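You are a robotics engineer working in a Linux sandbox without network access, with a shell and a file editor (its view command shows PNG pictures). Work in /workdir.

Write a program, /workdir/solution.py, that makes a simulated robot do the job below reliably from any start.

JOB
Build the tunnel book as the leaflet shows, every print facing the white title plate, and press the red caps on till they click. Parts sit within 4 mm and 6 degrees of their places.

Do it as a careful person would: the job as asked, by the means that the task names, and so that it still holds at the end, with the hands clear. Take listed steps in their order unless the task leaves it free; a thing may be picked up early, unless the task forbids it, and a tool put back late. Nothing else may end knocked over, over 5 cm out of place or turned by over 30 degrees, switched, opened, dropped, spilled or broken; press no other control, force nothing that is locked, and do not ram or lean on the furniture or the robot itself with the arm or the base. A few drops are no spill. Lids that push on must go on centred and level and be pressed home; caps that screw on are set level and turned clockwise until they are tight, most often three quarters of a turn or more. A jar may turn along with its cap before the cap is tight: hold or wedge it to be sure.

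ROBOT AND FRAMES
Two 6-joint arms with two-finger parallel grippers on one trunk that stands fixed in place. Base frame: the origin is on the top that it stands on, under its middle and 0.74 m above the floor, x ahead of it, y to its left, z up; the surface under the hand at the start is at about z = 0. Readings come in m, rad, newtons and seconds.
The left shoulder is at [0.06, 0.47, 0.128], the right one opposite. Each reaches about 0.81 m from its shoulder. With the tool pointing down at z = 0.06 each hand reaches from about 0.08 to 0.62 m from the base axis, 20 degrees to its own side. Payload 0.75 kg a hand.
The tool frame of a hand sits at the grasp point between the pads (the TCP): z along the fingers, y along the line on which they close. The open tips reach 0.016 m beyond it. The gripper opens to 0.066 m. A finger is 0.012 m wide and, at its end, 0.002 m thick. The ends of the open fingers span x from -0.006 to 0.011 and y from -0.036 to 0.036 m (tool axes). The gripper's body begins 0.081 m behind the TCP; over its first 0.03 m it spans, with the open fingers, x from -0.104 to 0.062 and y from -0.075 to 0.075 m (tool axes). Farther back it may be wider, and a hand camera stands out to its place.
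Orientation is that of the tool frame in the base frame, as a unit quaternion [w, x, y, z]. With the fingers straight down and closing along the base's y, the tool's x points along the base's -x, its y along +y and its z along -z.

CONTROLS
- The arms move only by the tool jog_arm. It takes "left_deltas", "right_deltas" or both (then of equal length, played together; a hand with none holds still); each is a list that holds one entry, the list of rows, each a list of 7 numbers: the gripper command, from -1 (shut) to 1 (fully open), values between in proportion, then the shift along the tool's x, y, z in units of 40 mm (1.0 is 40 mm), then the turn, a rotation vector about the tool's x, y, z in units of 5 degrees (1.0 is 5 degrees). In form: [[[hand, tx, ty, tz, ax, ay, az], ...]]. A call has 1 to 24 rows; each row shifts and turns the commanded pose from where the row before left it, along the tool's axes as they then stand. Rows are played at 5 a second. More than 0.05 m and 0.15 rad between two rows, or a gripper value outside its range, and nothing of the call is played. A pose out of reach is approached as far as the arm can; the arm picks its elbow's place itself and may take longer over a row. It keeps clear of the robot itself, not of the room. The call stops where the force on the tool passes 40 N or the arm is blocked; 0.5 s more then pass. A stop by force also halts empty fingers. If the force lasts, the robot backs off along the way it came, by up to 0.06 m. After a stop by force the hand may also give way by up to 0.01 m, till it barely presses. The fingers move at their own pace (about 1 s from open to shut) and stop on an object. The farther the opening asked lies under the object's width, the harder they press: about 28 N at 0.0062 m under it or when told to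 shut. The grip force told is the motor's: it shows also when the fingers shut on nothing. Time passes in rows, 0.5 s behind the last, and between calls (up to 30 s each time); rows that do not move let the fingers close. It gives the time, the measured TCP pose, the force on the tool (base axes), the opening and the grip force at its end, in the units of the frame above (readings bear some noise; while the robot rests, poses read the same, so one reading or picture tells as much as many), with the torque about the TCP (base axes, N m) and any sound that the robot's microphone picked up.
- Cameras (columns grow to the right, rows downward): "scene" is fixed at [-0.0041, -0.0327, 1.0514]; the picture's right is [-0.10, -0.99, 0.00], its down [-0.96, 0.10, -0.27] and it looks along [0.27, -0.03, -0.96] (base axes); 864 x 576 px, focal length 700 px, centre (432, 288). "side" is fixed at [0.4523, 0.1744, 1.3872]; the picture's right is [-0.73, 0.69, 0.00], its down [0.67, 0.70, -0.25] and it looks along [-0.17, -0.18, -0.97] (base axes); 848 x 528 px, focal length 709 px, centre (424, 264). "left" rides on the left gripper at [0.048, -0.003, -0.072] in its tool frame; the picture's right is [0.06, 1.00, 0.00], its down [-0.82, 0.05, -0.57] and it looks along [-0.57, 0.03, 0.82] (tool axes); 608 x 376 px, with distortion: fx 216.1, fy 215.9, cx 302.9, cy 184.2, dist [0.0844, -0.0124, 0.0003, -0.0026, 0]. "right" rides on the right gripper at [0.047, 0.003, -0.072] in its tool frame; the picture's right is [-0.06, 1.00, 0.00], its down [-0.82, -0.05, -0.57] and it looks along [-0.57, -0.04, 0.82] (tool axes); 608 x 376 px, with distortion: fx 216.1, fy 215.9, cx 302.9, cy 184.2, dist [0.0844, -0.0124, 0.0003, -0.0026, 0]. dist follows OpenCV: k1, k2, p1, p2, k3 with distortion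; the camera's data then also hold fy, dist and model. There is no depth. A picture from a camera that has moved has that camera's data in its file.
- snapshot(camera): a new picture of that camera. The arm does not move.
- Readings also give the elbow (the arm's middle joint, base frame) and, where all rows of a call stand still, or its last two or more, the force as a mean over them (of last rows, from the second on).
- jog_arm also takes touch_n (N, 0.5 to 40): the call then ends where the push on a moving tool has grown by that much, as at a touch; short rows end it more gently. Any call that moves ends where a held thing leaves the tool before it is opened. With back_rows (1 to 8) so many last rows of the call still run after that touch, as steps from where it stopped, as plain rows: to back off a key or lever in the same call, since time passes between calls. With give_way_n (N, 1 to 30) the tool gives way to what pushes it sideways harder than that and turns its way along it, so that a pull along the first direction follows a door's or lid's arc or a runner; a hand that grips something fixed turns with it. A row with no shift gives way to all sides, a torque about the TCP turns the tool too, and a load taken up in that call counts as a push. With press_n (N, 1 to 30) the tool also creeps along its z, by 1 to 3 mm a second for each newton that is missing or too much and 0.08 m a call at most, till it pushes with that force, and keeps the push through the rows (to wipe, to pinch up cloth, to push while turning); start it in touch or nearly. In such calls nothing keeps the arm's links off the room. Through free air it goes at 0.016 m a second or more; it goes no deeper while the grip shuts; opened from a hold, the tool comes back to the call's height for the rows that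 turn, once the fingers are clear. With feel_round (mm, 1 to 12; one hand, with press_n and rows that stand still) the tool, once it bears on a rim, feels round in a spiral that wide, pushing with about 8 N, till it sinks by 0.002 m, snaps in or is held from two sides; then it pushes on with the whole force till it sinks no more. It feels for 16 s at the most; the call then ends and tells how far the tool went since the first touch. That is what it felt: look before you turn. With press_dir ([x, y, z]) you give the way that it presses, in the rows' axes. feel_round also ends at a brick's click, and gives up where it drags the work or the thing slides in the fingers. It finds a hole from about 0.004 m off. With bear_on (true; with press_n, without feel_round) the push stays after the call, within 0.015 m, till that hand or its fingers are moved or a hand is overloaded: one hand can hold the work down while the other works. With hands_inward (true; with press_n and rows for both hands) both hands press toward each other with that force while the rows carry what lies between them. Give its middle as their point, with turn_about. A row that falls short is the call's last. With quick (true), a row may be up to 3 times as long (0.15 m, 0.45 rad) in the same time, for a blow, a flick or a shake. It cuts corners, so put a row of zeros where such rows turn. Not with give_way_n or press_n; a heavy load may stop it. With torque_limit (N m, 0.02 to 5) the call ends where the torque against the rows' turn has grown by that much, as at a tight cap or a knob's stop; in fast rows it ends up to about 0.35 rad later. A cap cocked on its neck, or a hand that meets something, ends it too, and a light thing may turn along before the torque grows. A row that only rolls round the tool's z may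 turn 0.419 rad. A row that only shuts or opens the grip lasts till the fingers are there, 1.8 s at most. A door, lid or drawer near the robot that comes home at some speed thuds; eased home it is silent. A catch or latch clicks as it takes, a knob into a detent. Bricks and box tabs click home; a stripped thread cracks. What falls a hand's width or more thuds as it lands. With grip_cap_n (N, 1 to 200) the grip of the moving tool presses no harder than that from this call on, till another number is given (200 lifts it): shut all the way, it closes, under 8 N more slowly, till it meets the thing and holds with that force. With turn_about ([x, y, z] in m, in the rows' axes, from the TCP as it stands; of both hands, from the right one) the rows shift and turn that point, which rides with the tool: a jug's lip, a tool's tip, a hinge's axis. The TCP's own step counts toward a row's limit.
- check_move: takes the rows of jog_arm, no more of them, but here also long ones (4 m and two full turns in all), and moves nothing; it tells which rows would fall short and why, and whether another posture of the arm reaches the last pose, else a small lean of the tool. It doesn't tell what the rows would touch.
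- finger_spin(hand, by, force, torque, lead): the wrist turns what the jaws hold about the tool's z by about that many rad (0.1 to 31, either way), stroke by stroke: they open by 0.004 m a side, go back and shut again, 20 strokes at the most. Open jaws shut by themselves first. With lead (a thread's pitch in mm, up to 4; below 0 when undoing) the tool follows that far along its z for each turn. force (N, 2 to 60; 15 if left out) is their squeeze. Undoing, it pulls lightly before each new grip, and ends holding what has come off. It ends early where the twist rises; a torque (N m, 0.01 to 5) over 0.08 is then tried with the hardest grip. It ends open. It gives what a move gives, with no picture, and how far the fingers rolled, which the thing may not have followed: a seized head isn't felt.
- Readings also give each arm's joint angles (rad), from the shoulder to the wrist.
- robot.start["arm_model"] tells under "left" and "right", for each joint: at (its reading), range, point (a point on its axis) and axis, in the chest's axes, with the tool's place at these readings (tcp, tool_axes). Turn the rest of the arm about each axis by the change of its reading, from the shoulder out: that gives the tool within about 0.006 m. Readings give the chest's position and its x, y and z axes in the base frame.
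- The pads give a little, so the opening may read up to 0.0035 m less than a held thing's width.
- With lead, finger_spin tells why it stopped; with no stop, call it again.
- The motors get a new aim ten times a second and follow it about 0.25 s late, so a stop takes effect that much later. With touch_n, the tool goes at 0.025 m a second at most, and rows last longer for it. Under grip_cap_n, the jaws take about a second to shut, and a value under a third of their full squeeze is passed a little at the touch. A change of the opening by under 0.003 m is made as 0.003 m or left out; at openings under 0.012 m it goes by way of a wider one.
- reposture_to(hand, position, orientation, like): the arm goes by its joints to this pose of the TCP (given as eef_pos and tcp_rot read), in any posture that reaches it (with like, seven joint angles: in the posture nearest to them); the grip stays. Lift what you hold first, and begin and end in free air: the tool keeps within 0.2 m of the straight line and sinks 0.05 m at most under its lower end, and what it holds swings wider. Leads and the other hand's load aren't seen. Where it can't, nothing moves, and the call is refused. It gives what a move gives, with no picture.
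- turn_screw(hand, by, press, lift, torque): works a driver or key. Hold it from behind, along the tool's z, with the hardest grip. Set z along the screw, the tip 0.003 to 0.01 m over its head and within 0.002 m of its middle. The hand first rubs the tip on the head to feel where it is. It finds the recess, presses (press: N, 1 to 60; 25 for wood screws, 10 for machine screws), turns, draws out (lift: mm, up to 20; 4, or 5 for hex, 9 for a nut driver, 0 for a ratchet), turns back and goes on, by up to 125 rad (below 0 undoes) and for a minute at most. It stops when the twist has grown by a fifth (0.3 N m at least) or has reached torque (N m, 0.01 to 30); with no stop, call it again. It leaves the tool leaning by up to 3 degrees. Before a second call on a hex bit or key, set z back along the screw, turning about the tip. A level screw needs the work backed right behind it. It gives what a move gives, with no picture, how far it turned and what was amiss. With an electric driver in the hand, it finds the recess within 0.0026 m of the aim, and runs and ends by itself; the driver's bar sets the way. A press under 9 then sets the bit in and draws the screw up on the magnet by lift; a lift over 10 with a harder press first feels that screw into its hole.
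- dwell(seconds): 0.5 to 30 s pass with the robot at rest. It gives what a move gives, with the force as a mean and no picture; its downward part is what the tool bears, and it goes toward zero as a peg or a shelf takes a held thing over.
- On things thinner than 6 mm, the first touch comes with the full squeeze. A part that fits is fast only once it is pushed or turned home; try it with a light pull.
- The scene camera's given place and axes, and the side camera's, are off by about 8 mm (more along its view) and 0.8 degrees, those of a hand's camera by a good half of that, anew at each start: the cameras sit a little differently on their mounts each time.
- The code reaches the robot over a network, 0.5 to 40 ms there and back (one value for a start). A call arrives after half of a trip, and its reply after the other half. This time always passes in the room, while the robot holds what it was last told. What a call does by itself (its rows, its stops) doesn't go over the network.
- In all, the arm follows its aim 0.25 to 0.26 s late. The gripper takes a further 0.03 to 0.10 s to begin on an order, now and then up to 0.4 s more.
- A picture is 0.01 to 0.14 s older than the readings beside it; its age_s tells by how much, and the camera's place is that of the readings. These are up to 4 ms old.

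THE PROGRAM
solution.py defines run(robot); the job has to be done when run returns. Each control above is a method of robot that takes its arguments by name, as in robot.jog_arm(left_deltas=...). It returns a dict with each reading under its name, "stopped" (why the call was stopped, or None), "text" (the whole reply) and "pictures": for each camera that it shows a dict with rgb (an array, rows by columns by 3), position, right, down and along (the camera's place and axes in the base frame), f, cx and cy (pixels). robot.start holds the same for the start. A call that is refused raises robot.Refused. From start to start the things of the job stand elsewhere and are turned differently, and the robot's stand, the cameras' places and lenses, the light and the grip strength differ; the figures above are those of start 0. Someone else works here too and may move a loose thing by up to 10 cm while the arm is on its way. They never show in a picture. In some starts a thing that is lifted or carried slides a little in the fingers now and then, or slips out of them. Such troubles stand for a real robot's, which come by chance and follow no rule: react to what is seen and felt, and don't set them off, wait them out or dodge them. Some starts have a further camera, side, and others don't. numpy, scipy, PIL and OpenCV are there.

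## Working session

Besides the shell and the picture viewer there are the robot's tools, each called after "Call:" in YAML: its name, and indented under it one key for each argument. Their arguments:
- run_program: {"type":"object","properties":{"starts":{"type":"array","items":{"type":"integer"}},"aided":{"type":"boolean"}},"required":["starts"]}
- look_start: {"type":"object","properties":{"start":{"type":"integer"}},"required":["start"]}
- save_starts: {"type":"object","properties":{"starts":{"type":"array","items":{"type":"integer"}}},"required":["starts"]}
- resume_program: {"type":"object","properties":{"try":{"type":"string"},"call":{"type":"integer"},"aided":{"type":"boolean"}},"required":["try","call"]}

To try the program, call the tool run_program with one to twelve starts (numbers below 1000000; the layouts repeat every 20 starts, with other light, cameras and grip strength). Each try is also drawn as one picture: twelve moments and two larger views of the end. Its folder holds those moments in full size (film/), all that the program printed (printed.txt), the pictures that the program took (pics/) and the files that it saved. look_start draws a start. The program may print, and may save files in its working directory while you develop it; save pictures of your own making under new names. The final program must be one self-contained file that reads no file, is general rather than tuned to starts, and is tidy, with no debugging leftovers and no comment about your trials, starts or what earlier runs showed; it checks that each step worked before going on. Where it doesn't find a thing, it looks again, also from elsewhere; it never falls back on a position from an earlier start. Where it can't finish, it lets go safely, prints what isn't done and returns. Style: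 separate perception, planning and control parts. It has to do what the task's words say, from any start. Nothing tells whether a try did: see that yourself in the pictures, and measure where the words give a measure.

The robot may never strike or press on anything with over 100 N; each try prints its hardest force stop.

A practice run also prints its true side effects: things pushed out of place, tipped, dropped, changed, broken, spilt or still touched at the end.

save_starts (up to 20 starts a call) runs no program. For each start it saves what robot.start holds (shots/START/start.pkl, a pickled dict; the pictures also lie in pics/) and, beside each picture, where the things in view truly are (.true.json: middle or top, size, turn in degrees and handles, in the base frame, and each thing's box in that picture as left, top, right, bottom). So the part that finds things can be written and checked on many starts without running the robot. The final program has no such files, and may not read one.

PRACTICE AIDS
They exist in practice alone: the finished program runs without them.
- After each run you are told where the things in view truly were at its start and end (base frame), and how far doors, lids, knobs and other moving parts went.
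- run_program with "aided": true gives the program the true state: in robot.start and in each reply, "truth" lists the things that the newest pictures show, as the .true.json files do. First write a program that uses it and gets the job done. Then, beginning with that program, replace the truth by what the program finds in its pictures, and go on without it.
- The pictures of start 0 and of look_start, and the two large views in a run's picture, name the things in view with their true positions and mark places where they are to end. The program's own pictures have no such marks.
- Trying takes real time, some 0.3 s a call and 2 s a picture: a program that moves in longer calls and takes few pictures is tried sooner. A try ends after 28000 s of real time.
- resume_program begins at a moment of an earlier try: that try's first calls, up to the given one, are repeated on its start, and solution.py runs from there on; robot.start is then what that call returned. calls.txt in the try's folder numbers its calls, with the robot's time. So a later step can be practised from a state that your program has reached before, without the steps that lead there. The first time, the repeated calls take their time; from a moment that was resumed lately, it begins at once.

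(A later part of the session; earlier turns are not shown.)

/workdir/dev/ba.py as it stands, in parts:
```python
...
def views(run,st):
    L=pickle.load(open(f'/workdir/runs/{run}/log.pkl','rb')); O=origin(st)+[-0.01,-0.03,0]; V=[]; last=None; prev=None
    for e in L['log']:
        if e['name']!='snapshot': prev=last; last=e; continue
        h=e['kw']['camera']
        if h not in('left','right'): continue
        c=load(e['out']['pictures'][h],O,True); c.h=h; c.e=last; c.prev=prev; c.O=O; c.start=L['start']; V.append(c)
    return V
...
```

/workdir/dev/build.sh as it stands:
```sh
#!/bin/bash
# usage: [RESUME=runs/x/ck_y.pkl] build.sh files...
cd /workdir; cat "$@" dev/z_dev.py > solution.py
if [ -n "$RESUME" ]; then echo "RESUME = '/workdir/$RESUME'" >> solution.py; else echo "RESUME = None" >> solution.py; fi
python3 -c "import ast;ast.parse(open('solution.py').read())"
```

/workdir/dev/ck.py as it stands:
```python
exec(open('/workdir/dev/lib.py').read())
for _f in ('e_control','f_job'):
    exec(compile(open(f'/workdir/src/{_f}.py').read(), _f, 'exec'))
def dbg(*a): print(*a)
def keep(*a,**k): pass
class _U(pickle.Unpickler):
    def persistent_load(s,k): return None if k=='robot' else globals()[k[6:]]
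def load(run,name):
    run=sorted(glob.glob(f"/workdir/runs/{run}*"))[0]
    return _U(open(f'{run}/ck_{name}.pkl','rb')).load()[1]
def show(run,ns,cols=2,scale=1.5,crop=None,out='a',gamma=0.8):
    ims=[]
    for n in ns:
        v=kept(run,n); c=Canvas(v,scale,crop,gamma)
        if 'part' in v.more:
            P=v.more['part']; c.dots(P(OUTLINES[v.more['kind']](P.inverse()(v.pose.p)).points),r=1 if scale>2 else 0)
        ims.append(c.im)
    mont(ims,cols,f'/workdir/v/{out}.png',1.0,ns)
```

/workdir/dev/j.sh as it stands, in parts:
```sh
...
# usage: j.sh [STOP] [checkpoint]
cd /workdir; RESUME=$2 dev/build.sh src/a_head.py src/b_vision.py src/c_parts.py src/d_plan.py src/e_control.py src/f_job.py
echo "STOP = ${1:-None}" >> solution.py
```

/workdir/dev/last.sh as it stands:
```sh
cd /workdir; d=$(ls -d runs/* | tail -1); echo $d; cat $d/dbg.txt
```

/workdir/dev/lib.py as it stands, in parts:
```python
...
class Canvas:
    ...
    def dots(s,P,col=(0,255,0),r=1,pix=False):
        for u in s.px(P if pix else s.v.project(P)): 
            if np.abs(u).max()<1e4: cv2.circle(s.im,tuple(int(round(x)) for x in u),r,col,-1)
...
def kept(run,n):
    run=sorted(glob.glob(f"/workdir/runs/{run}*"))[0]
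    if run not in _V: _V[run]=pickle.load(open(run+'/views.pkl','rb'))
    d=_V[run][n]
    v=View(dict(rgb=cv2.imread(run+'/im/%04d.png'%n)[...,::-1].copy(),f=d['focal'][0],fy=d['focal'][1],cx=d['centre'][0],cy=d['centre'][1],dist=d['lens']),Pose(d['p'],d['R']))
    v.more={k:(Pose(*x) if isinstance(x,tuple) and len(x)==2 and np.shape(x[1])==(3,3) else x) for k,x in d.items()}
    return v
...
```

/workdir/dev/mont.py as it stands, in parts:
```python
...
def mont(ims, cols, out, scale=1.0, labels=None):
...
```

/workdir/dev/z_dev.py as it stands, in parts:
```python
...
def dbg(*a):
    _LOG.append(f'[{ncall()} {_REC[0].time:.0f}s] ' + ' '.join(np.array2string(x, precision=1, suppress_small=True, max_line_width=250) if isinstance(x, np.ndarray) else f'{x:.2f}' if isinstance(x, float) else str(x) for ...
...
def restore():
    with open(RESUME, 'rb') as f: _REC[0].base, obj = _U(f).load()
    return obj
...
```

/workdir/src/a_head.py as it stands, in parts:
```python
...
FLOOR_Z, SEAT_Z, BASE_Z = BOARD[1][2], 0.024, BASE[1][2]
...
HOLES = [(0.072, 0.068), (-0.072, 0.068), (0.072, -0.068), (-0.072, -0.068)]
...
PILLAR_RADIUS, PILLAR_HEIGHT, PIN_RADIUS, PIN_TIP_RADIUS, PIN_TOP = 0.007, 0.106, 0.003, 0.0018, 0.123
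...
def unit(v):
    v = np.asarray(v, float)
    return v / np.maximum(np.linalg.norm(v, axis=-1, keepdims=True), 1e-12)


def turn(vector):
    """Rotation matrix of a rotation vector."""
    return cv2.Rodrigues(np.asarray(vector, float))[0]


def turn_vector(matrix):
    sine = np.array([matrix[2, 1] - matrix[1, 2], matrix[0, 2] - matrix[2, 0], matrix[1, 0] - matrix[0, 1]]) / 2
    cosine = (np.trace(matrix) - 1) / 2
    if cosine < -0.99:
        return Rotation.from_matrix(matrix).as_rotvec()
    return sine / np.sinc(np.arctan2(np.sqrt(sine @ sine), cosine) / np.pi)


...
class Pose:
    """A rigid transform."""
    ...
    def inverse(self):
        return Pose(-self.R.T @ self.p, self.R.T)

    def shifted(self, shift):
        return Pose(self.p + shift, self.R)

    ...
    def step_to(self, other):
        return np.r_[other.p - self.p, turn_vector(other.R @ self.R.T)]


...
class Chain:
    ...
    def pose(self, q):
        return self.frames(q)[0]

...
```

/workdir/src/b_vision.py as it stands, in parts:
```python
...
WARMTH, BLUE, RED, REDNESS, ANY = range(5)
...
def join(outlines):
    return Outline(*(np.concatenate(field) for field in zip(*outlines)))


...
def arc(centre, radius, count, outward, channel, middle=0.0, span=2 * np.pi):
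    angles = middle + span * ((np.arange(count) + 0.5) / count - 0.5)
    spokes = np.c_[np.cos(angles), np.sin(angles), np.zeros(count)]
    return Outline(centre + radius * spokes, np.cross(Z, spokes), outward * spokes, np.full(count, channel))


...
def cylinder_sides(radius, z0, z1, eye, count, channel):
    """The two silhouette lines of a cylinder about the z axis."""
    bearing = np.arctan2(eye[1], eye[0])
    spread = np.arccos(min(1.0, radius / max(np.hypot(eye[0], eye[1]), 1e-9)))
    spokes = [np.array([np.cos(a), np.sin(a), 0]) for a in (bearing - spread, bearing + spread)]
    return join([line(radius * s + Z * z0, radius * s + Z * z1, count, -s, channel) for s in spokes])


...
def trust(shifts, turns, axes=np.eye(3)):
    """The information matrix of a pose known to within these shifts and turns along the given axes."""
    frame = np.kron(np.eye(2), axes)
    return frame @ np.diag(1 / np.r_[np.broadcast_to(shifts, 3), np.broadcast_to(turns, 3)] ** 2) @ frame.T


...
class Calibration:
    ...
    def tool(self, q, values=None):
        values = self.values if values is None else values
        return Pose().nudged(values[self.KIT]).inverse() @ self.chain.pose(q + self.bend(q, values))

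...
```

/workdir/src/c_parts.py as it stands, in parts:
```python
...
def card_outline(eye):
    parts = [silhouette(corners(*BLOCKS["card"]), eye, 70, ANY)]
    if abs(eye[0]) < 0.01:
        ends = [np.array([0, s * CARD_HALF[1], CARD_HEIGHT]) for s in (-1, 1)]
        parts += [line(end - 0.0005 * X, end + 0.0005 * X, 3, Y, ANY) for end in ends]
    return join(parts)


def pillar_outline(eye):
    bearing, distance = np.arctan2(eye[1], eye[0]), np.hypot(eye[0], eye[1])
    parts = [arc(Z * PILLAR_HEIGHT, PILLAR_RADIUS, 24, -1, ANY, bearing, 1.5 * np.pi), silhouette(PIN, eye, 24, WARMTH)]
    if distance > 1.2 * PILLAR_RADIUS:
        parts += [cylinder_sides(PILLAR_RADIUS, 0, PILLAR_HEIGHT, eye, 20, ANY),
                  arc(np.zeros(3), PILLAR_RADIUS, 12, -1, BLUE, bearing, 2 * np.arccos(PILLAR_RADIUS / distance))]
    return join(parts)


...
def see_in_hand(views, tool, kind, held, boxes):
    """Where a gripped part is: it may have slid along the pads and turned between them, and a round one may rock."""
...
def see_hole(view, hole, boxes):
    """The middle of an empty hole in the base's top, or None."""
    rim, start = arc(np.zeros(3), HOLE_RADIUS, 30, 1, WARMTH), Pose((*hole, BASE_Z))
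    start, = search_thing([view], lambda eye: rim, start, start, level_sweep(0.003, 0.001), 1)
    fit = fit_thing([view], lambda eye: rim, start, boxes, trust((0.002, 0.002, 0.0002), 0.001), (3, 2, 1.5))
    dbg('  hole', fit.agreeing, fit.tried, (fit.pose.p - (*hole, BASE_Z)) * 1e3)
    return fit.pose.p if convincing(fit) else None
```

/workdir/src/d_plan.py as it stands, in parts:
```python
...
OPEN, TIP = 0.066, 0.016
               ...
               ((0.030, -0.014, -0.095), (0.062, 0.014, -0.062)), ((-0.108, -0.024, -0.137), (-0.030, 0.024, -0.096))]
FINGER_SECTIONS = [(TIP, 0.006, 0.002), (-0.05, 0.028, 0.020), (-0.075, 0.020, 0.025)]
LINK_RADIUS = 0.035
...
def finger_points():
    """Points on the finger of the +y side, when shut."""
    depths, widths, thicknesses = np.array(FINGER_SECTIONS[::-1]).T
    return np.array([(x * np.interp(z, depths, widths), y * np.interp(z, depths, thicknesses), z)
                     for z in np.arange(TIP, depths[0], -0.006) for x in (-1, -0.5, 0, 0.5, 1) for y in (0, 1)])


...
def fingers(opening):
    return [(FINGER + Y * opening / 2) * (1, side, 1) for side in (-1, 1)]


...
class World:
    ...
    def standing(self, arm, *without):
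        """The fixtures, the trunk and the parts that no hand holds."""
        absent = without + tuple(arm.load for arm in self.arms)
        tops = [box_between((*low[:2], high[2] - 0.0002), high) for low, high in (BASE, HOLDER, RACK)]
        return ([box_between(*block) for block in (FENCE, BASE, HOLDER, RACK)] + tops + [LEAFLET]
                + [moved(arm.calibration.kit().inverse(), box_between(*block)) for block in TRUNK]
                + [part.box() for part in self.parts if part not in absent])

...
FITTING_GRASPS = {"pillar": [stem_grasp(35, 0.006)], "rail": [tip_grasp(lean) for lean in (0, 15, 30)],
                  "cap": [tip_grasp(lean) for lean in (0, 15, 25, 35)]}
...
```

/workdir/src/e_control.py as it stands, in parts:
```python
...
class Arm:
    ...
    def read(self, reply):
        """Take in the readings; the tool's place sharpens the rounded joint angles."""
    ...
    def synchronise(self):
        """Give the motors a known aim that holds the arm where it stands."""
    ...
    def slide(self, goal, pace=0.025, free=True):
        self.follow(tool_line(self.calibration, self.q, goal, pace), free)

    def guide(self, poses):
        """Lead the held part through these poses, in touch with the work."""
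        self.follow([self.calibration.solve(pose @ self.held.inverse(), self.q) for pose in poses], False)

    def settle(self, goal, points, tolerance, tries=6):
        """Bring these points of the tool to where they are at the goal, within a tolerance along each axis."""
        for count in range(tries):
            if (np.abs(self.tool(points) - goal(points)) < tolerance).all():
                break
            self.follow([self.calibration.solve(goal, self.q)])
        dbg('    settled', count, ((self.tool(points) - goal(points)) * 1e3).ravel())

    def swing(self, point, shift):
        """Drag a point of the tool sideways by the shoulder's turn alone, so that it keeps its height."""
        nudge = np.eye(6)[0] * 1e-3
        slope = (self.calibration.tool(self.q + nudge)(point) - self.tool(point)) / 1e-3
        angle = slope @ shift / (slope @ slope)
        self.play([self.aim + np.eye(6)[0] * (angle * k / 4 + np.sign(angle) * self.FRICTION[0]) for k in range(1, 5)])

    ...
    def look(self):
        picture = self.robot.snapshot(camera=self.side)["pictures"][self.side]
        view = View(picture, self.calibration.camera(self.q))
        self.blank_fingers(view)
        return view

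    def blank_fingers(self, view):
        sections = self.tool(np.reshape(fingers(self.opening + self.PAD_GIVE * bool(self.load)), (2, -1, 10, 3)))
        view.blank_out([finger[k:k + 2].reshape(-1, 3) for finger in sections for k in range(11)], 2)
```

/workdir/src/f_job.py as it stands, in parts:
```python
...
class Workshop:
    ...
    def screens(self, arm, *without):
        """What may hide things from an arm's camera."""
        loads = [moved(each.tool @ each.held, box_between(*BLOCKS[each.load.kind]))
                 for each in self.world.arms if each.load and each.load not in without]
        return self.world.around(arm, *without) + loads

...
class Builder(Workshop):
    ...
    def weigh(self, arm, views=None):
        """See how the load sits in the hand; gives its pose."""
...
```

View /workdir/v/a.png

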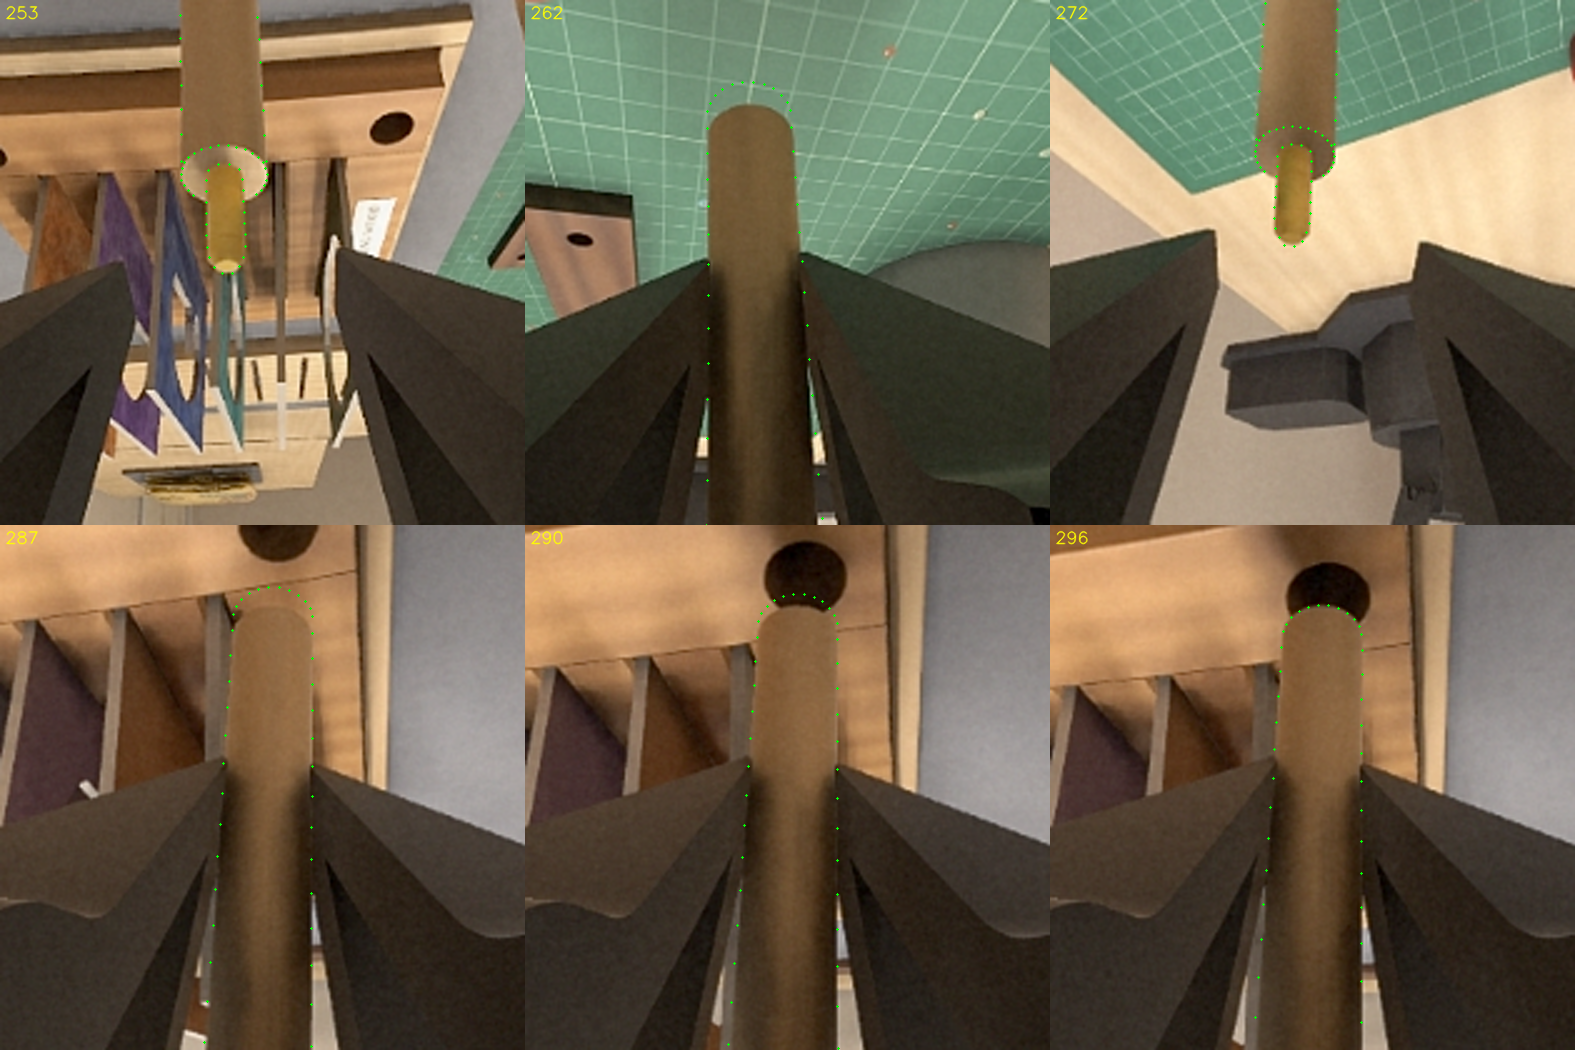

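```bash
cd /workdir && python3 - <<'E'
s=open('src/c_parts.py').read()
old=s[s.index("        parts += [cylinder_sides(PILLAR_RADIUS, 0, PILLAR_HEIGHT"):s.index("    return join(parts)\n\n\ndef pin_outline")]
new='''        parts += [cylinder_sides(PILLAR_RADIUS, *heights, eye, 12, ANY) for heights in ((0, 0.03), (0.03, PILLAR_HEIGHT))]
        parts.append(arc(np.zeros(3), PILLAR_RADIUS, 20, -1, ANY, bearing, 2 * np.arccos(PILLAR_RADIUS / distance)))
'''
s=s.replace(old,new); open('src/c_parts.py','w').write(s)
E
cat > dev/t_pil.py <<'E'
exec(open('/workdir/dev/ck.py').read())
B=load('022','held')
L=pickle.load(open('/workdir/runs/022_start1/log.pkl','rb'))
ims=[]
for n in [262,287,290,296]:
    arm=B.right if n<270 else B.left; arm.load=B.carrying.part
    held0=FITTING_GRASPS['pillar'][0].inverse()
    v=kept('022',n); o=L['log'][n-L['base']-1]['out']; arm.read(L['log'][n-L['base']-2]['out']); arm.blank_fingers(v)
    t0=time.time(); fit=see_in_hand([v],v.more['tool'],'pillar',held0,B.world.standing(arm))
    T=[t for t in o['truth'] if t['name']=='pillar' and (abs(t['centre'][1]+0.13)>0.01 or t['centre'][0]<0.2)][0]
    h=v.more['tool'].inverse()@fit.pose
    print(n,fit.agreeing,fit.tried,'%.1fs'%(time.time()-t0),(fit.pose(Z*PIN_TOP/2)+(0.335,0.02,0))*1e3,T,np.degrees(turn_vector(np.eye(3))),'axis',np.degrees(fit.pose.R[:2,2]),'held',held0.step_to(h)*1e3, np.sqrt(np.diag(np.linalg.inv(fit.information+trust(0.01,0.2))))*1e3)
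    c=Canvas(v,3,(245,55,365,230),0.8); P=fit.pose; c.dots(P(pillar_outline(P.inverse()(v.pose.p)).points),r=1); ims.append(c.im)
mont(ims[:8],4,'/workdir/v/a.png',1.0)
E
python3 dev/t_pil.py
```

```text
262 43 43 0.3s [ 110.93 -128.49  101.96] {'name': 'pillar', 'centre': [0.11, -0.128, 0.102], 'size': [0.014, 0.014, 0.123], 'yaw': 105.0, 'tilt': 0, 'foot_top_z': [0.041, 0.164]} [0. 0. 0.] axis [-0.52 -0.36] held [-1.8  -0.1  -1.01 10.11 -8.29 -0.34] [  0.28   1.29   0.6   38.2    3.82 199.92]
287 39 41 0.0s [407.42  88.72 130.12] {'name': 'pillar', 'centre': [0.407, 0.087, 0.129], 'size': [0.014, 0.014, 0.123], 'yaw': 121.0, 'tilt': 0, 'foot_top_z': [0.067, 0.19]} [0. 0. 0.] axis [-0.12  0.84] held [  0.15   0.39  -0.48  -0.93 -15.01   0.16] [  0.39   1.11   0.68  36.72  11.63 199.91]
290 40 42 0.0s [407.19  89.69 115.81] {'name': 'pillar', 'centre': [0.407, 0.087, 0.115], 'size': [0.014, 0.014, 0.123], 'yaw': 121.0, 'tilt': 0, 'foot_top_z': [0.053, 0.177]} [0. 0. 0.] axis [0.24 2.22] held [ -0.02   0.49   0.52  -9.63 -38.51   0.33] [  0.45   1.43   0.76  47.54  15.15 199.79]
296 38 42 0.0s [407.19  88.8  110.66] {'name': 'pillar', 'centre': [0.407, 0.087, 0.11], 'size': [0.014, 0.014, 0.123], 'yaw': 120.0, 'tilt': 0, 'foot_top_z': [0.049, 0.172]} [0. 0. 0.] axis [0.05 1.8 ] held [ -0.02   0.45   0.9   -7.77 -29.82   0.3 ] [  0.49   1.53   0.78  51.42  16.47 199.83]
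```

View /workdir/v/a.png

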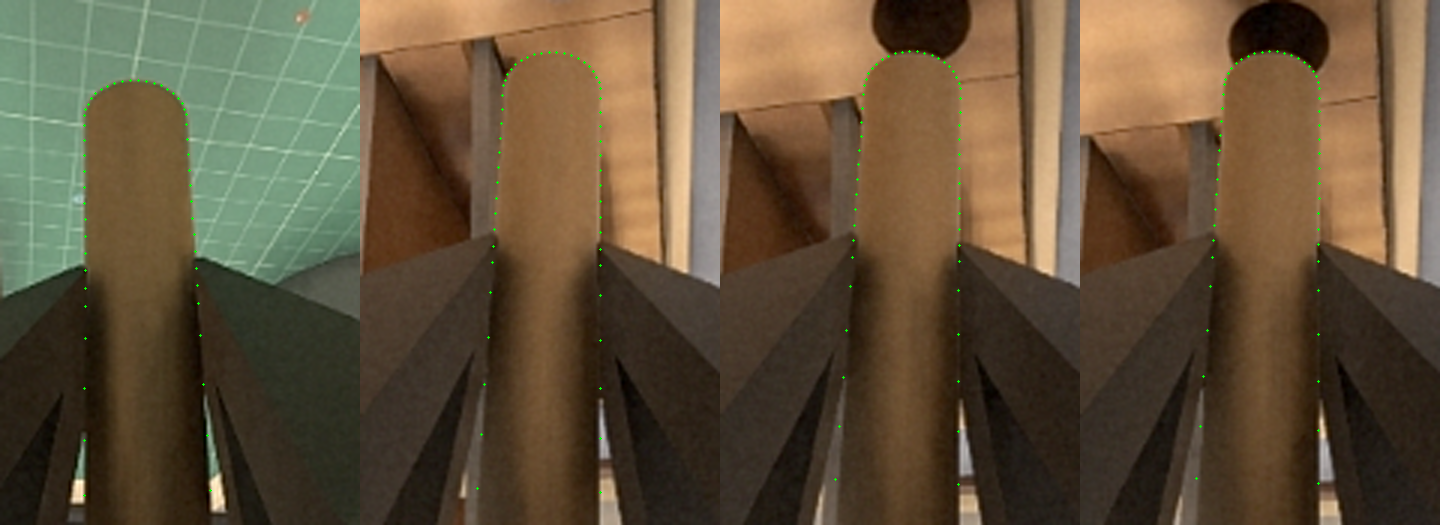

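```bash
cd /workdir && cat > dev/x8.py <<'E'

def truth():
    o = _REC[0].log[-1]['out']
    T = [t for t in o.get('truth', []) if t['name'] == 'pillar' and abs(t['centre'][1] + 0.13) > 0.01]
    return [(t['centre'], t['tilt'], t['foot_top_z'][0]) for t in T]

def run(robot):
    self = restore(); t = self.carrying; arm = t.arm; held0 = arm.held = t.grasp.inverse()
    for n, (ex, ey) in enumerate(((2, 0), (0, 2), (-2, -1), (0, -2))):
        e = np.array([ex, ey, 0]) * 1e-3
        hole = np.r_[HOLES[0], BASE_Z]
        at = lambda z: Pose(hole + e + z * Z, t.place.R)
        arm.slide(at(0.008) @ arm.held.inverse(), 0.008)
        view = arm.look(); dbg('>> truth', truth()); self.weigh(arm, [view]); seen = see_hole(view, HOLES[0], self.screens(arm))
        hole = hole if seen is None else seen
        dbg('>> TRIAL', ex, ey)
        arm.slide(at(0.002) @ arm.held.inverse(), 0.004)
        arm.settle(at(0.002) @ arm.held.inverse(), [arm.held.p], 0.001)
        down = (arm.chain.pose(arm.aim).R.T @ -Z).tolist()
        r = robot.jog_arm(**{arm.side + '_deltas': [[[-1, 0, 0, 0, 0, 0, 0]] * 10]}, press_n=5, feel_round=5, press_dir=down)
        arm.read(r); dbg([l for l in r['text'].split('\n') if not l.startswith(('left', 'right', 'chest'))], arm.force)
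        view = arm.look(); dbg('>> truth', truth(), 'blind', ((arm.tool @ arm.held).p - hole) * 1e3); P = self.weigh(arm, [view])
        arm.synchronise()
        arm.guide([P.shifted(z * P.R[:, 2]) for z in np.linspace(0, 0.05 - P.p[2], 5)[1:]])
E
RESUME=runs/022_start1/ck_held.pkl dev/build.sh src/[a-f]_*.py dev/x8.py
```

```text
(no output)
```

Call:
resume_program:
  try: "runs/022_start1"
  call: 287
  aided: true

```text
start 1: the program ran to its end; ended at 498 s after 37 calls; force stops 0; side effects: tunnel pillar1 is still touched; picture: runs/023_start1/film.png
truly, at the start (base frame, m): black scene card middle [0.325, 0.25, 0.071], turned -90.0 degrees; green scene card middle [0.445, 0.25, 0.071], turned -90.0 degrees; teal scene card middle [0.245, 0.25, 0.071], turned -90.0 degrees; blue scene card middle [0.365, 0.25, 0.071], turned -90.0 degrees; purple scene card middle [0.285, 0.25, 0.071], turned -90.0 degrees; orange scene card middle [0.405, 0.25, 0.071], turned -90.0 degrees; pillar middle [0.255, -0.13, 0.08], turned 90.0 degrees; pillar middle [0.315, -0.13, 0.08], turned 90.0 degrees; pillar middle [0.375, -0.13, 0.08], turned 90.0 degrees; pillar middle [0.435, -0.13, 0.08], turned 90.0 degrees; top rail middle [0.345, -0.253, 0.023], turned -105.0 degrees; top rail middle [0.418, -0.335, 0.023], turned 98.0 degrees; red end cap middle [0.166, -0.232, 0.009], turned 78.0 degrees; red end cap middle [0.315, -0.192, 0.027], turned 90.0 degrees; red end cap middle [0.479, -0.182, 0.027], turned -34.0 degrees; red end cap middle [0.479, -0.038, 0.027], turned -51.0 degrees
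truly, at the end (base frame, m): black scene card middle [0.279, 0.019, 0.077], turned -90.0 degrees; green scene card middle [0.304, 0.019, 0.077], turned -90.0 degrees; teal scene card middle [0.326, 0.021, 0.077], turned -90.0 degrees; blue scene card middle [0.346, 0.02, 0.077], turned -90.0 degrees; purple scene card middle [0.367, 0.02, 0.077], turned -90.0 degrees; orange scene card middle [0.392, 0.02, 0.077], turned -90.0 degrees; pillar middle [0.255, -0.13, 0.08], turned 90.0 degrees; pillar middle [0.403, 0.091, 0.11], turned 135.0 degrees; pillar middle [0.375, -0.13, 0.08], turned 90.0 degrees; pillar middle [0.435, -0.13, 0.08], turned 90.0 degrees; top rail middle [0.15, 0.032, 0.005], turned 0.0 degrees; top rail middle [0.418, -0.335, 0.023], turned 98.0 degrees; red end cap middle [0.166, -0.232, 0.009], turned 78.0 degrees; red end cap middle [0.315, -0.192, 0.027], turned 90.0 degrees; red end cap middle [0.479, -0.182, 0.027], turned -34.0 degrees; red end cap middle [0.148, -0.13, 0.009], turned -131.0 degrees
```

```bash
cd /workdir && dev/last.sh | cut -c1-420
```

```text
runs/023_start1
[289 414s] >> truth [([0.408, 0.087, 0.112], 0, 0.05)]
[289 414s]   in hand 39 42 [  0.3  -0.8  -0.7 -49.7   6.3   4.4] at [74.  67.1 50.9]
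[289 414s]   hole 13 18 [1.4 0.2 0. ]
[289 414s] >> TRIAL 2 0
[291 416s]     settled 1 [0.1 0.6 0. ]
[292 423s] ['time: 423.1', 'the left tool went since the first touch: [-0.0016, 0.0002, -0.0102]', 'stopped in row 10 (left hand): it sank and bears again, or is held from two sides; the commanded pose is now the measured one'] [ 0.8 -1.3 -0.7]
[293 423s] >> truth [([0.407, 0.082, 0.093], 6, 0.031)] blind [ 0.8 -2.1 -9.9]
[293 423s]   in hand 16 19 [ 0.2  1.8  0.2 69.3 -3.4 -9.2] at [73.  67.6 32.2]
[297 427s] >> truth [([0.406, 0.086, 0.108], 3, 0.046)]
[297 427s]   in hand 42 45 [ 0.3  0.7  0.3  9.  -5.8  2.4] at [72.3 69.1 47.1]
[297 427s]   hole 13 13 [0.9 1.7 0. ]
[297 427s] >> TRIAL 0 2
[302 430s]     settled 4 [ 0.4  0.4 -0.5]
[303 448s] ['time: 448.2', 'the left tool went since the first touch: [-0.0025, 0.0069, -0.0086]', 'stopped in row 10 (left hand): it sank and bears again, or is held from two sides; the commanded pose is now the measured one'] [ 1.9 -1.   0.4]
[304 448s] >> truth [([0.407, 0.098, 0.097], 9, 0.034)] blind [ 2.5  4.8 -7.7]
[304 448s]   in hand 25 29 [ -1.1  -3.6  -0.5 -41.   16.3  -7.5] at [73.4 69.2 33.8]
[308 452s] >> truth [([0.405, 0.091, 0.115], 4, 0.053)]
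[308 452s]   in hand 37 42 [ -0.   -1.4   2.6 -49.6   3.8   4. ] at [70.4 67.3 54.2]
[308 452s]   hole 19 30 [1.  1.9 0.1]
[308 452s] >> TRIAL -2 -1
[311 455s]     settled 2 [ 0.7 -0.1  0.5]
[312 474s] ['time: 474.2', 'the left tool went since the first touch: [-0.0023, -0.0005, -0.001]'] [ 20.4 -15.8   7.5]
[313 474s] >> truth [([0.404, 0.088, 0.086], 2, 0.024)] blind [ -1.   -3.  -18.3]
[313 474s]   in hand 11 16 [ -0.9  -5.4   2.2 -79.9  12.9  -2.2] at [71.1 61.5 25.9]
[317 479s] >> truth [([0.406, 0.086, 0.112], 1, 0.05)]
[317 479s]   in hand 39 41 [  0.3   0.5   0.3  53.2 -21.7   4.8] at [72.1 65.9 50.1]
[317 479s]   hole 14 20 [0.  1.5 0. ]
[317 479s] >> TRIAL 0 -2
[320 482s]     settled 2 [ 0.7 -0.  -0.5]
[321 495s] ['time: 494.6', 'the left tool went since the first touch: [-0.004, 0.0036, -0.0184]', 'stopped in row 10 (left hand): it sank and bears again, or is held from two sides; the commanded pose is now the measured one'] [ 3.5 -2.1  1.9]
[322 495s] >> truth [([0.404, 0.089, 0.086], 2, 0.024)] blind [ -0.1  -1.8 -18.4]
[322 495s]   in hand 13 21 [ -0.9  -4.1   5.1 -65.3  17.1  -3.2] at [70.9 62.1 28.7]
```

```bash
cd /workdir && cat > dev/x8.py <<'E'

def truth():
    o = _REC[0].log[-1]['out']
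    T = [t for t in o.get('truth', []) if t['name'] == 'pillar' and abs(t['centre'][1] + 0.13) > 0.01]
    return [(t['tilt'], t['foot_top_z'][0]) for t in T]

def run(robot):
    self = restore(); T = self.carrying; arm = T.arm; held0 = arm.held = T.grasp.inverse()
    t = np.cross(Z, unit((np.r_[HOLES[0], 0] - arm.shoulder) * (1, 1, 0))); t *= np.sign(t[0]); dbg('>> t', t)
    for n, (ex, ey) in enumerate(((0, 0), (0, 1.5), (0, -1.5), (1.5, 0), (-1.5, 0), (1.5, 1.5), (-1.5, -1.5), (1.5, -1.5), (-1.5, 1.5))):
        e = np.array([ex, ey, 0]) * 1e-3
        hole = np.r_[HOLES[0], BASE_Z]
        def at(beyond, depth, tilt): return Pose(hole + e + t * (PILLAR_RADIUS + beyond * 1e-3) - Z * depth * 1e-3, turn(np.cross(Z, t) * np.radians(tilt))) @ Pose(-PILLAR_RADIUS * t, T.place.R)
        def rel(P): r = P(PILLAR_RADIUS * t @ T.place.R) - hole; return np.array([r @ t - PILLAR_RADIUS, r @ np.cross(Z, t), -r[2]]) * 1e3
        arm.slide(at(-2, -9, 12) @ arm.held.inverse(), 0.008)
        view = arm.look(); self.weigh(arm, [view]); seen = see_hole(view, HOLES[0], self.screens(arm))
        hole = hole if seen is None else seen
        dbg('>> TRIAL', ex, ey, held0.step_to(arm.held) * 1e3)
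        arm.slide(at(-2.5, -2.5, 12) @ arm.held.inverse(), 0.004)
        arm.settle(at(-2.5, -2.5, 12) @ arm.held.inverse(), [arm.held.p], (0.001, 0.001, 0.002))
        arm.guide([at(-2.5, d, 12) for d in (0, 2, 3.5)])
        dbg('>>   landed', rel(arm.tool @ arm.held))
        arm.swing(arm.held.p, 0.007 * t)
        arm.look(); dbg('>>   dragged', rel(arm.tool @ arm.held), truth())
        arm.guide([at(*w) for w in ((4, 5.5, 10), (4, 7, 7), (3, 8.5, 4), (2, 10, 2), (0.5, 12, 0))])
        view = arm.look(); dbg('>>   upright', rel(arm.tool @ arm.held), truth()); P = self.weigh(arm, [view])
        arm.guide([P.shifted(z * P.R[:, 2]) for z in np.linspace(0, 0.05 - P.p[2], 5)[1:]])
E
RESUME=runs/022_start1/ck_held.pkl dev/build.sh src/[a-f]_*.py dev/x8.py
```

```text
(no output)
```

Call:
resume_program:
  try: "runs/022_start1"
  call: 287
  aided: true

```text
start 1: the program ran to its end; ended at 504 s after 88 calls; force stops 0; side effects: tunnel pillar1 is still touched; picture: runs/024_start1/film.png
truly, at the start (base frame, m): black scene card middle [0.325, 0.25, 0.071], turned -90.0 degrees; green scene card middle [0.445, 0.25, 0.071], turned -90.0 degrees; teal scene card middle [0.245, 0.25, 0.071], turned -90.0 degrees; blue scene card middle [0.365, 0.25, 0.071], turned -90.0 degrees; purple scene card middle [0.285, 0.25, 0.071], turned -90.0 degrees; orange scene card middle [0.405, 0.25, 0.071], turned -90.0 degrees; pillar middle [0.255, -0.13, 0.08], turned 90.0 degrees; pillar middle [0.315, -0.13, 0.08], turned 90.0 degrees; pillar middle [0.375, -0.13, 0.08], turned 90.0 degrees; pillar middle [0.435, -0.13, 0.08], turned 90.0 degrees; top rail middle [0.345, -0.253, 0.023], turned -105.0 degrees; top rail middle [0.418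, -0.335, 0.023], turned 98.0 degrees; red end cap middle [0.166, -0.232, 0.009], turned 78.0 degrees; red end cap middle [0.315, -0.192, 0.027], turned 90.0 degrees; red end cap middle [0.479, -0.182, 0.027], turned -34.0 degrees; red end cap middle [0.479, -0.038, 0.027], turned -51.0 degrees
truly, at the end (base frame, m): black scene card middle [0.279, 0.02, 0.077], turned -90.0 degrees; green scene card middle [0.304, 0.02, 0.077], turned -90.0 degrees; teal scene card middle [0.326, 0.021, 0.077], turned -90.0 degrees; blue scene card middle [0.345, 0.02, 0.077], turned -90.0 degrees; purple scene card middle [0.37, 0.02, 0.077], turned -90.0 degrees; orange scene card middle [0.392, 0.02, 0.077], turned -90.0 degrees; pillar middle [0.255, -0.13, 0.08], turned 90.0 degrees; pillar middle [0.407, 0.091, 0.105], turned 131.0 degrees; pillar middle [0.375, -0.13, 0.08], turned 90.0 degrees; pillar middle [0.435, -0.13, 0.08], turned 90.0 degrees; top rail middle [0.15, 0.032, 0.005], turned 0.0 degrees; top rail middle [0.418, -0.335, 0.023], turned 98.0 degrees; red end cap middle [0.166, -0.232, 0.009], turned 78.0 degrees; red end cap middle [0.315, -0.192, 0.027], turned 90.0 degrees; red end cap middle [0.479, -0.182, 0.027], turned -34.0 degrees; red end cap middle [0.148, -0.13, 0.009], turned -131.0 degrees
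```

```bash
cd /workdir && dev/last.sh | grep -E '>>|hole|Error|Trouble' | cut -c10-120
```

```text
>> t [ 0.7  0.7 -0. ]
]   hole 15 30 [1.3 0.5 0.1]
] >> TRIAL 0 0 [  0.2   0.4  -0.4  -1.6 -21.1   0.2]
] >>   landed [-1.9 -1.1  0.6]
] >>   dragged [ 1.4 -1.   2.1] [(12, 0.038)]
] >>   upright [ 1.2 -0.6 14.3] [(1, 0.026)]
]   hole 17 30 [1.2 0.6 0. ]
] >> TRIAL 0 1.50 [ -0.1   0.3  -0.3   3.5 -42.8   0. ]
] >>   landed [-1.4  0.2  0.5]
] >>   dragged [1.1 0.2 2.6] [(11, 0.038)]
] >>   upright [ 2.3  0.6 13.6] [(1, 0.027)]
]   hole 18 21 [0.2 1.9 0. ]
] >> TRIAL 0 -1.50 [  -2.     0.5    1.5   -5.6 -116.7    0.5]
] >>   landed [-2.7 -2.4  0.3]
] >>   dragged [-1.1 -1.7  1.4] [(11, 0.04)]
] >>   upright [ 0.6 -1.7 14.5] [(3, 0.026)]
]   hole 16 17 [1.1 2.1 0. ]
] >> TRIAL 1.50 0 [  -4.5    0.5    4.4   -7.7 -230.7    5. ]
] >>   landed [-1.1 -1.7  1.2]
] >>   dragged [-0.7 -1.9  1.1] [(9, 0.041)]
] >>   upright [-1.7 -4.4  1.2] [(7, 0.041)]
]   hole 17 26 [1.5 1.5 0. ]
] >> TRIAL -1.50 0 [  -3.    -0.1    1.9   18.9 -126.3    2.1]
] >>   landed [-3.4  0.6  1. ]
] >>   dragged [-0.8  0.4  1.8] [(11, 0.04)]
] >>   upright [ 0.1  1.1 13.5] [(1, 0.028)]
]   hole 18 21 [0.5 2.  0. ]
] >> TRIAL 1.50 1.50 [  -6.1    0.7    3.9  -17.4 -246.6    2.2]
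] >>   landed [-0.5 -0.9  0.7]
] >>   dragged [-0.6 -1.1  0.9] [(10, 0.041)]
] >>   upright [-0.9 -1.8  0.5] [(4, 0.04)]
]   hole 16 30 [0.7 1.8 0. ]
] >> TRIAL -1.50 -1.50 [  -5.4    0.1    2.3    3.  -195.6   -0.3]
] >>   landed [-5.1 -0.7 -0.5]
] >>   dragged [ 0.1 -0.9  0.7] [(11, 0.04)]
] >>   upright [ 0.1 -3.7 -1.4] [(1, 0.042)]
]   hole 14 25 [0.6 1.8 0. ]
] >> TRIAL 1.50 -1.50 [  -5.5   -0.     2.6   12.8 -185.2   -1.3]
] >>   landed [-2.3 -2.6 -0.1]
] >>   dragged [-1.2 -2.5  0.5] [(12, 0.041)]
] >>   upright [-0.9 -4.9 -1.1] [(0, 0.042)]
]   hole 17 23 [0.9 1.6 0. ]
] >> TRIAL -1.50 1.50 [  -5.4    0.1    2.7    0.7 -186.6    0. ]
] >>   landed [-2.7  1.   0.9]
] >>   dragged [-1.6  0.5  1.9] [(12, 0.039)]
] >>   upright [ 0.1  1.  13.6] [(2, 0.027)]
```

```bash
cd /workdir && python3 -c "
exec(open('/workdir/dev/ck.py').read())
ns=sorted(pickle.load(open('runs/024_start1/views.pkl','rb'))); print(ns)
show('024',[ns[0],ns[1],ns[6],ns[7],ns[-2]],5,2.2,(235,50,375,376),gamma=0.55)
"
```

```text
[289, 295, 298, 304, 307, 313, 316, 324, 327, 335, 338, 344, 347, 353, 356, 362, 365, 374]
```

View /workdir/v/a.png

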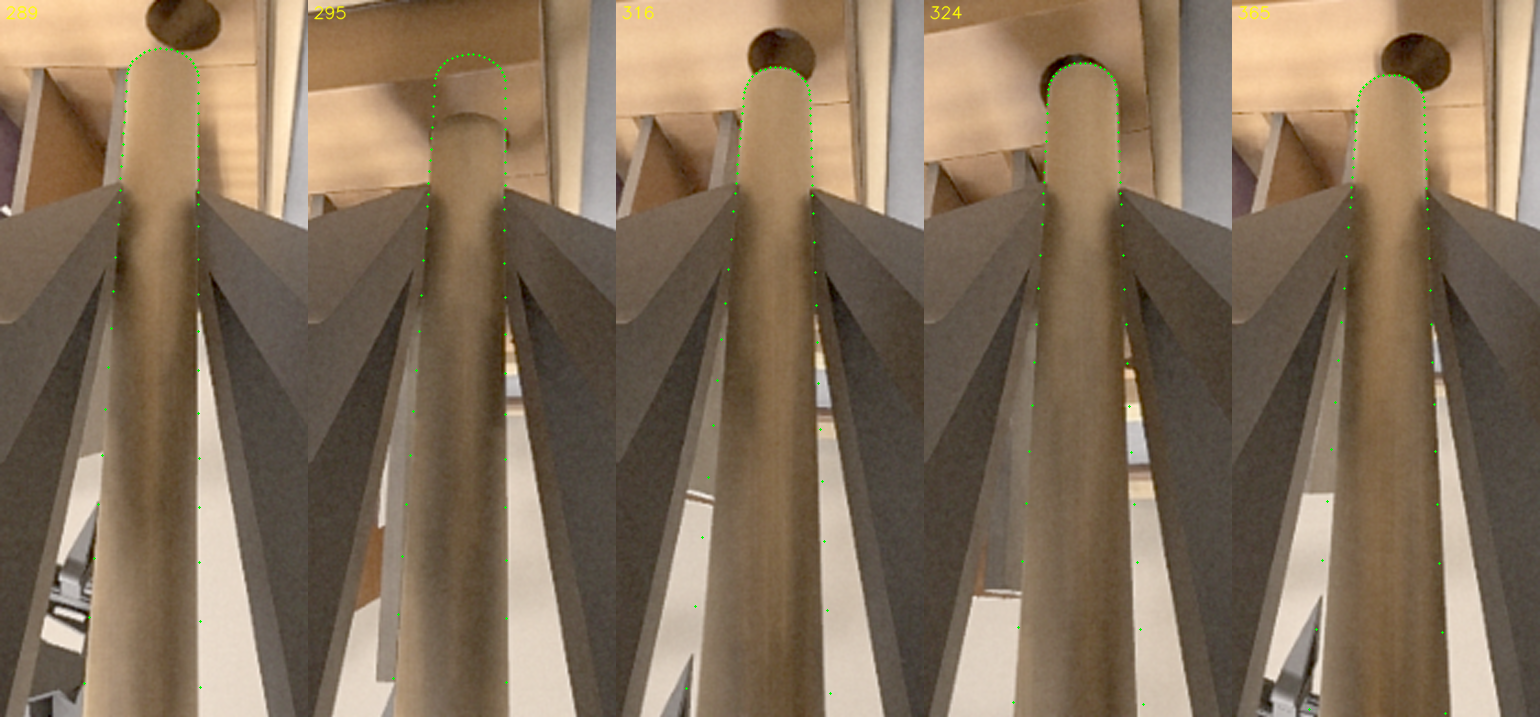

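```bash
cd /workdir && cat > dev/t_mask.py <<'E'
exec(open('/workdir/dev/ck.py').read())
B=load('022','held'); ims=[]
for run,n,arm,ld in (('024',289,B.left,1),('022',262,B.right,1),('022',253,B.right,0)):
    L=pickle.load(open(f'/workdir/runs/{run}_start1/log.pkl','rb'))
    arm.load=B.carrying.part if ld else None
    v=kept(run,n); arm.read(L['log'][n-L['base']-2]['out']); arm.blank_fingers(v)
    c=Canvas(v,1.9,(170,110,440,376),0.55)
    for k in cv2.findContours((v.range<5).astype(np.uint8),cv2.RETR_LIST,cv2.CHAIN_APPROX_NONE)[0]: c.dots(k[::2,0],(0,0,255),0,True)
    F=np.reshape(fingers(arm.opening+0.0013*ld),(2,-1,10,3))
    for j in (0,8): c.dots(arm.tool(F[:,:,j].reshape(-1,3)),(255,255,0) if j else (0,255,0),2)
    ims.append(c.im)
mont(ims,3,'/workdir/v/a.png',1.0)
E
python3 dev/t_mask.py
```

```text
(no output)
```

View /workdir/v/a.png

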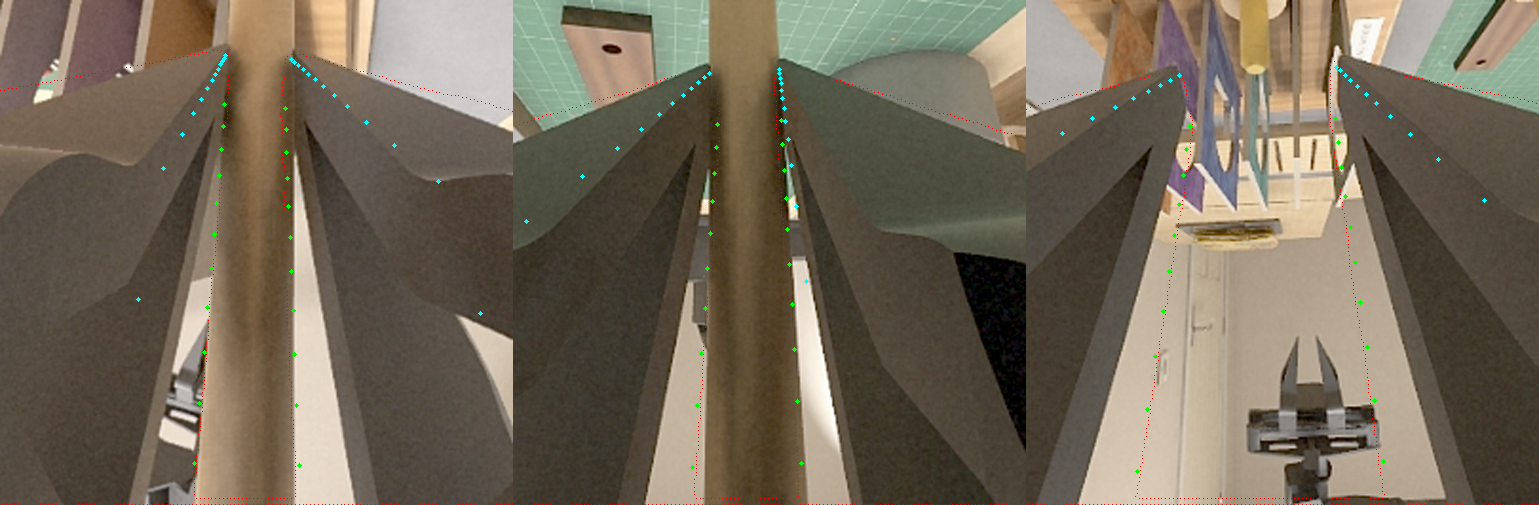

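```bash
cd /workdir && python3 - <<'E'
s=open('src/d_plan.py').read()
s=s.replace("FINGER_SECTIONS = [(TIP, 0.006, 0.002), (-0.05, 0.028, 0.020), (-0.075, 0.020, 0.025)]",
"FINGER_SECTIONS = [(TIP, -0.006, 0.006, 0.002), (-0.05, -0.007, 0.028, 0.020), (-0.075, -0.008, 0.020, 0.025)]")
s=s.replace('''    """Points on the finger of the +y side, when shut."""
    depths, widths, thicknesses = np.array(FINGER_SECTIONS[::-1]).T
    return np.array([(x * np.interp(z, depths, widths), y * np.interp(z, depths, thicknesses), z)
                     for z in np.arange(TIP, depths[0], -0.006) for x in (-1, -0.5, 0, 0.5, 1) for y in (0, 1)])
''','''    """Points on the finger of the +y side, when shut; its sections give z, both ends in x, and the thickness."""
    depths, *sizes = np.array(FINGER_SECTIONS[::-1]).T
    sections = [(z, *(np.interp(z, depths, size) for size in sizes)) for z in np.arange(TIP, depths[0], -0.006)]
    return np.array([(x, y, z) for z, back, front, thickness in sections
                     for x in np.linspace(back, front, 5) for y in (0, thickness)])
''')
open('src/d_plan.py','w').write(s)
s=open('src/c_parts.py').read()
s=s.replace('''        parts += [cylinder_sides(PILLAR_RADIUS, *heights, eye, 12, ANY) for heights in ((0, 0.03), (0.03, PILLAR_HEIGHT))]
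''','''        parts.append(cylinder_sides(PILLAR_RADIUS, 0, PILLAR_HEIGHT, eye, 36, ANY))
''')
open('src/c_parts.py','w').write(s)
E
cat > dev/t_pil.py <<'E'
exec(open('/workdir/dev/ck.py').read())
B=load('022','held'); arm=B.left
L=pickle.load(open('/workdir/runs/024_start1/log.pkl','rb'))
ims=[]; held=held0=FITTING_GRASPS['pillar'][0].inverse()
for n in sorted(pickle.load(open('/workdir/runs/024_start1/views.pkl','rb'))):
    v=kept('024',n); o=L['log'][n-L['base']-1]['out']; arm.read(L['log'][n-L['base']-2]['out']); arm.blank_fingers(v)
    t0=time.time(); fit=see_in_hand([v],v.more['tool'],'pillar',held,B.world.standing(arm))
    T=[t for t in o['truth'] if t['name']=='pillar' and (abs(t['centre'][1]+0.13)>0.01 or t['centre'][0]<0.2)][0]
    held=v.more['tool'].inverse()@fit.pose
    print(n,fit.agreeing,fit.tried,'%.1fs'%(time.time()-t0),((fit.pose(Z*PIN_TOP/2)+(0.335,0.02,0)-T['centre'])*1e3).round(1),T['tilt'],'%.1f'%np.degrees(np.arccos(fit.pose.R[2,2])),'held',(held0.step_to(held)*1e3).round(1))
E
python3 dev/t_pil.py
```

```text
289 58 67 0.3s [0.6 0.8 1.6] 12 11.4 held [ 0.3  0.4 -0.6 -2.8  3.  -0.1]
295 33 40 0.3s [ 0.4 -0.6  3.8] 1 0.6 held [ -2.5   0.4  -1.8   2.1 -16.5   0.1]
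298 55 66 0.3s [1.2 1.1 1.6] 12 11.3 held [ 0.1  0.4 -0.4  1.  -4.7 -0.1]
304 31 36 0.0s [0.4 0.3 1.8] 1 1.3 held [ -2.4   0.2   1.3   5.2 -61.1  -0.2]
307 57 64 0.0s [0.9 0.2 0.4] 9 9.2 held [ -1.8   0.5   1.8  -2.9 -65.1   0.2]
313 38 44 0.0s [ 0.7 -0.8  3.2] 3 3.4 held [ -3.3   0.   -0.3  12.5 -61.4  -0.6]
316 57 60 0.0s [0.  0.7 1.6] 6 6.3 held [  -3.8    0.3    2.4    0.4 -127.7    0.5]
324 62 63 0.0s [ 0.3 -0.6  0.9] 7 7.8 held [ -2.7  -0.1   1.4  15.9 -81.6  -0.9]
327 61 64 0.0s [ 0.  -0.   1.1] 10 9.2 held [ -2.8  -0.1   1.7  15.2 -79.3  -0.8]
335 38 44 0.0s [ 0.5 -0.4  2.4] 1 0.6 held [  -4.7    0.3    1.3    2.  -126.9    0.3]
338 52 54 0.0s [0.7 0.5 1.3] 11 10.4 held [  -5.7    0.6    3.    -8.  -178.2    1.2]
344 55 58 0.0s [ 0.8 -0.3  1. ] 4 4.4 held [  -5.3   -0.     2.4   13.1 -159.6   -1. ]
347 53 59 0.0s [ 0.7 -0.   0.9] 10 9.7 held [  -5.2    0.1    2.3   10.1 -158.5   -0.9]
353 54 58 0.0s [0.8 0.5 0.8] 1 1.1 held [  -5.3   -0.     2.4   13.1 -163.6   -1.1]
356 55 58 0.0s [0.4 0.4 0.8] 11 10.8 held [  -5.5    0.     2.8   11.6 -165.8   -1. ]
362 56 57 0.0s [ 0.2 -0.3  0.9] 0 0.6 held [  -5.2   -0.1    2.3   17.3 -158.6   -1.6]
365 52 58 0.0s [0.2 0.  0.7] 12 11.8 held [  -5.3    0.1    2.5   12.3 -159.7   -1.1]
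374 30 35 0.0s [ 0.8 -0.4  0.9] 2 2.3 held [  -7.4    0.4    3.6    0.3 -223.1    0.5]
```

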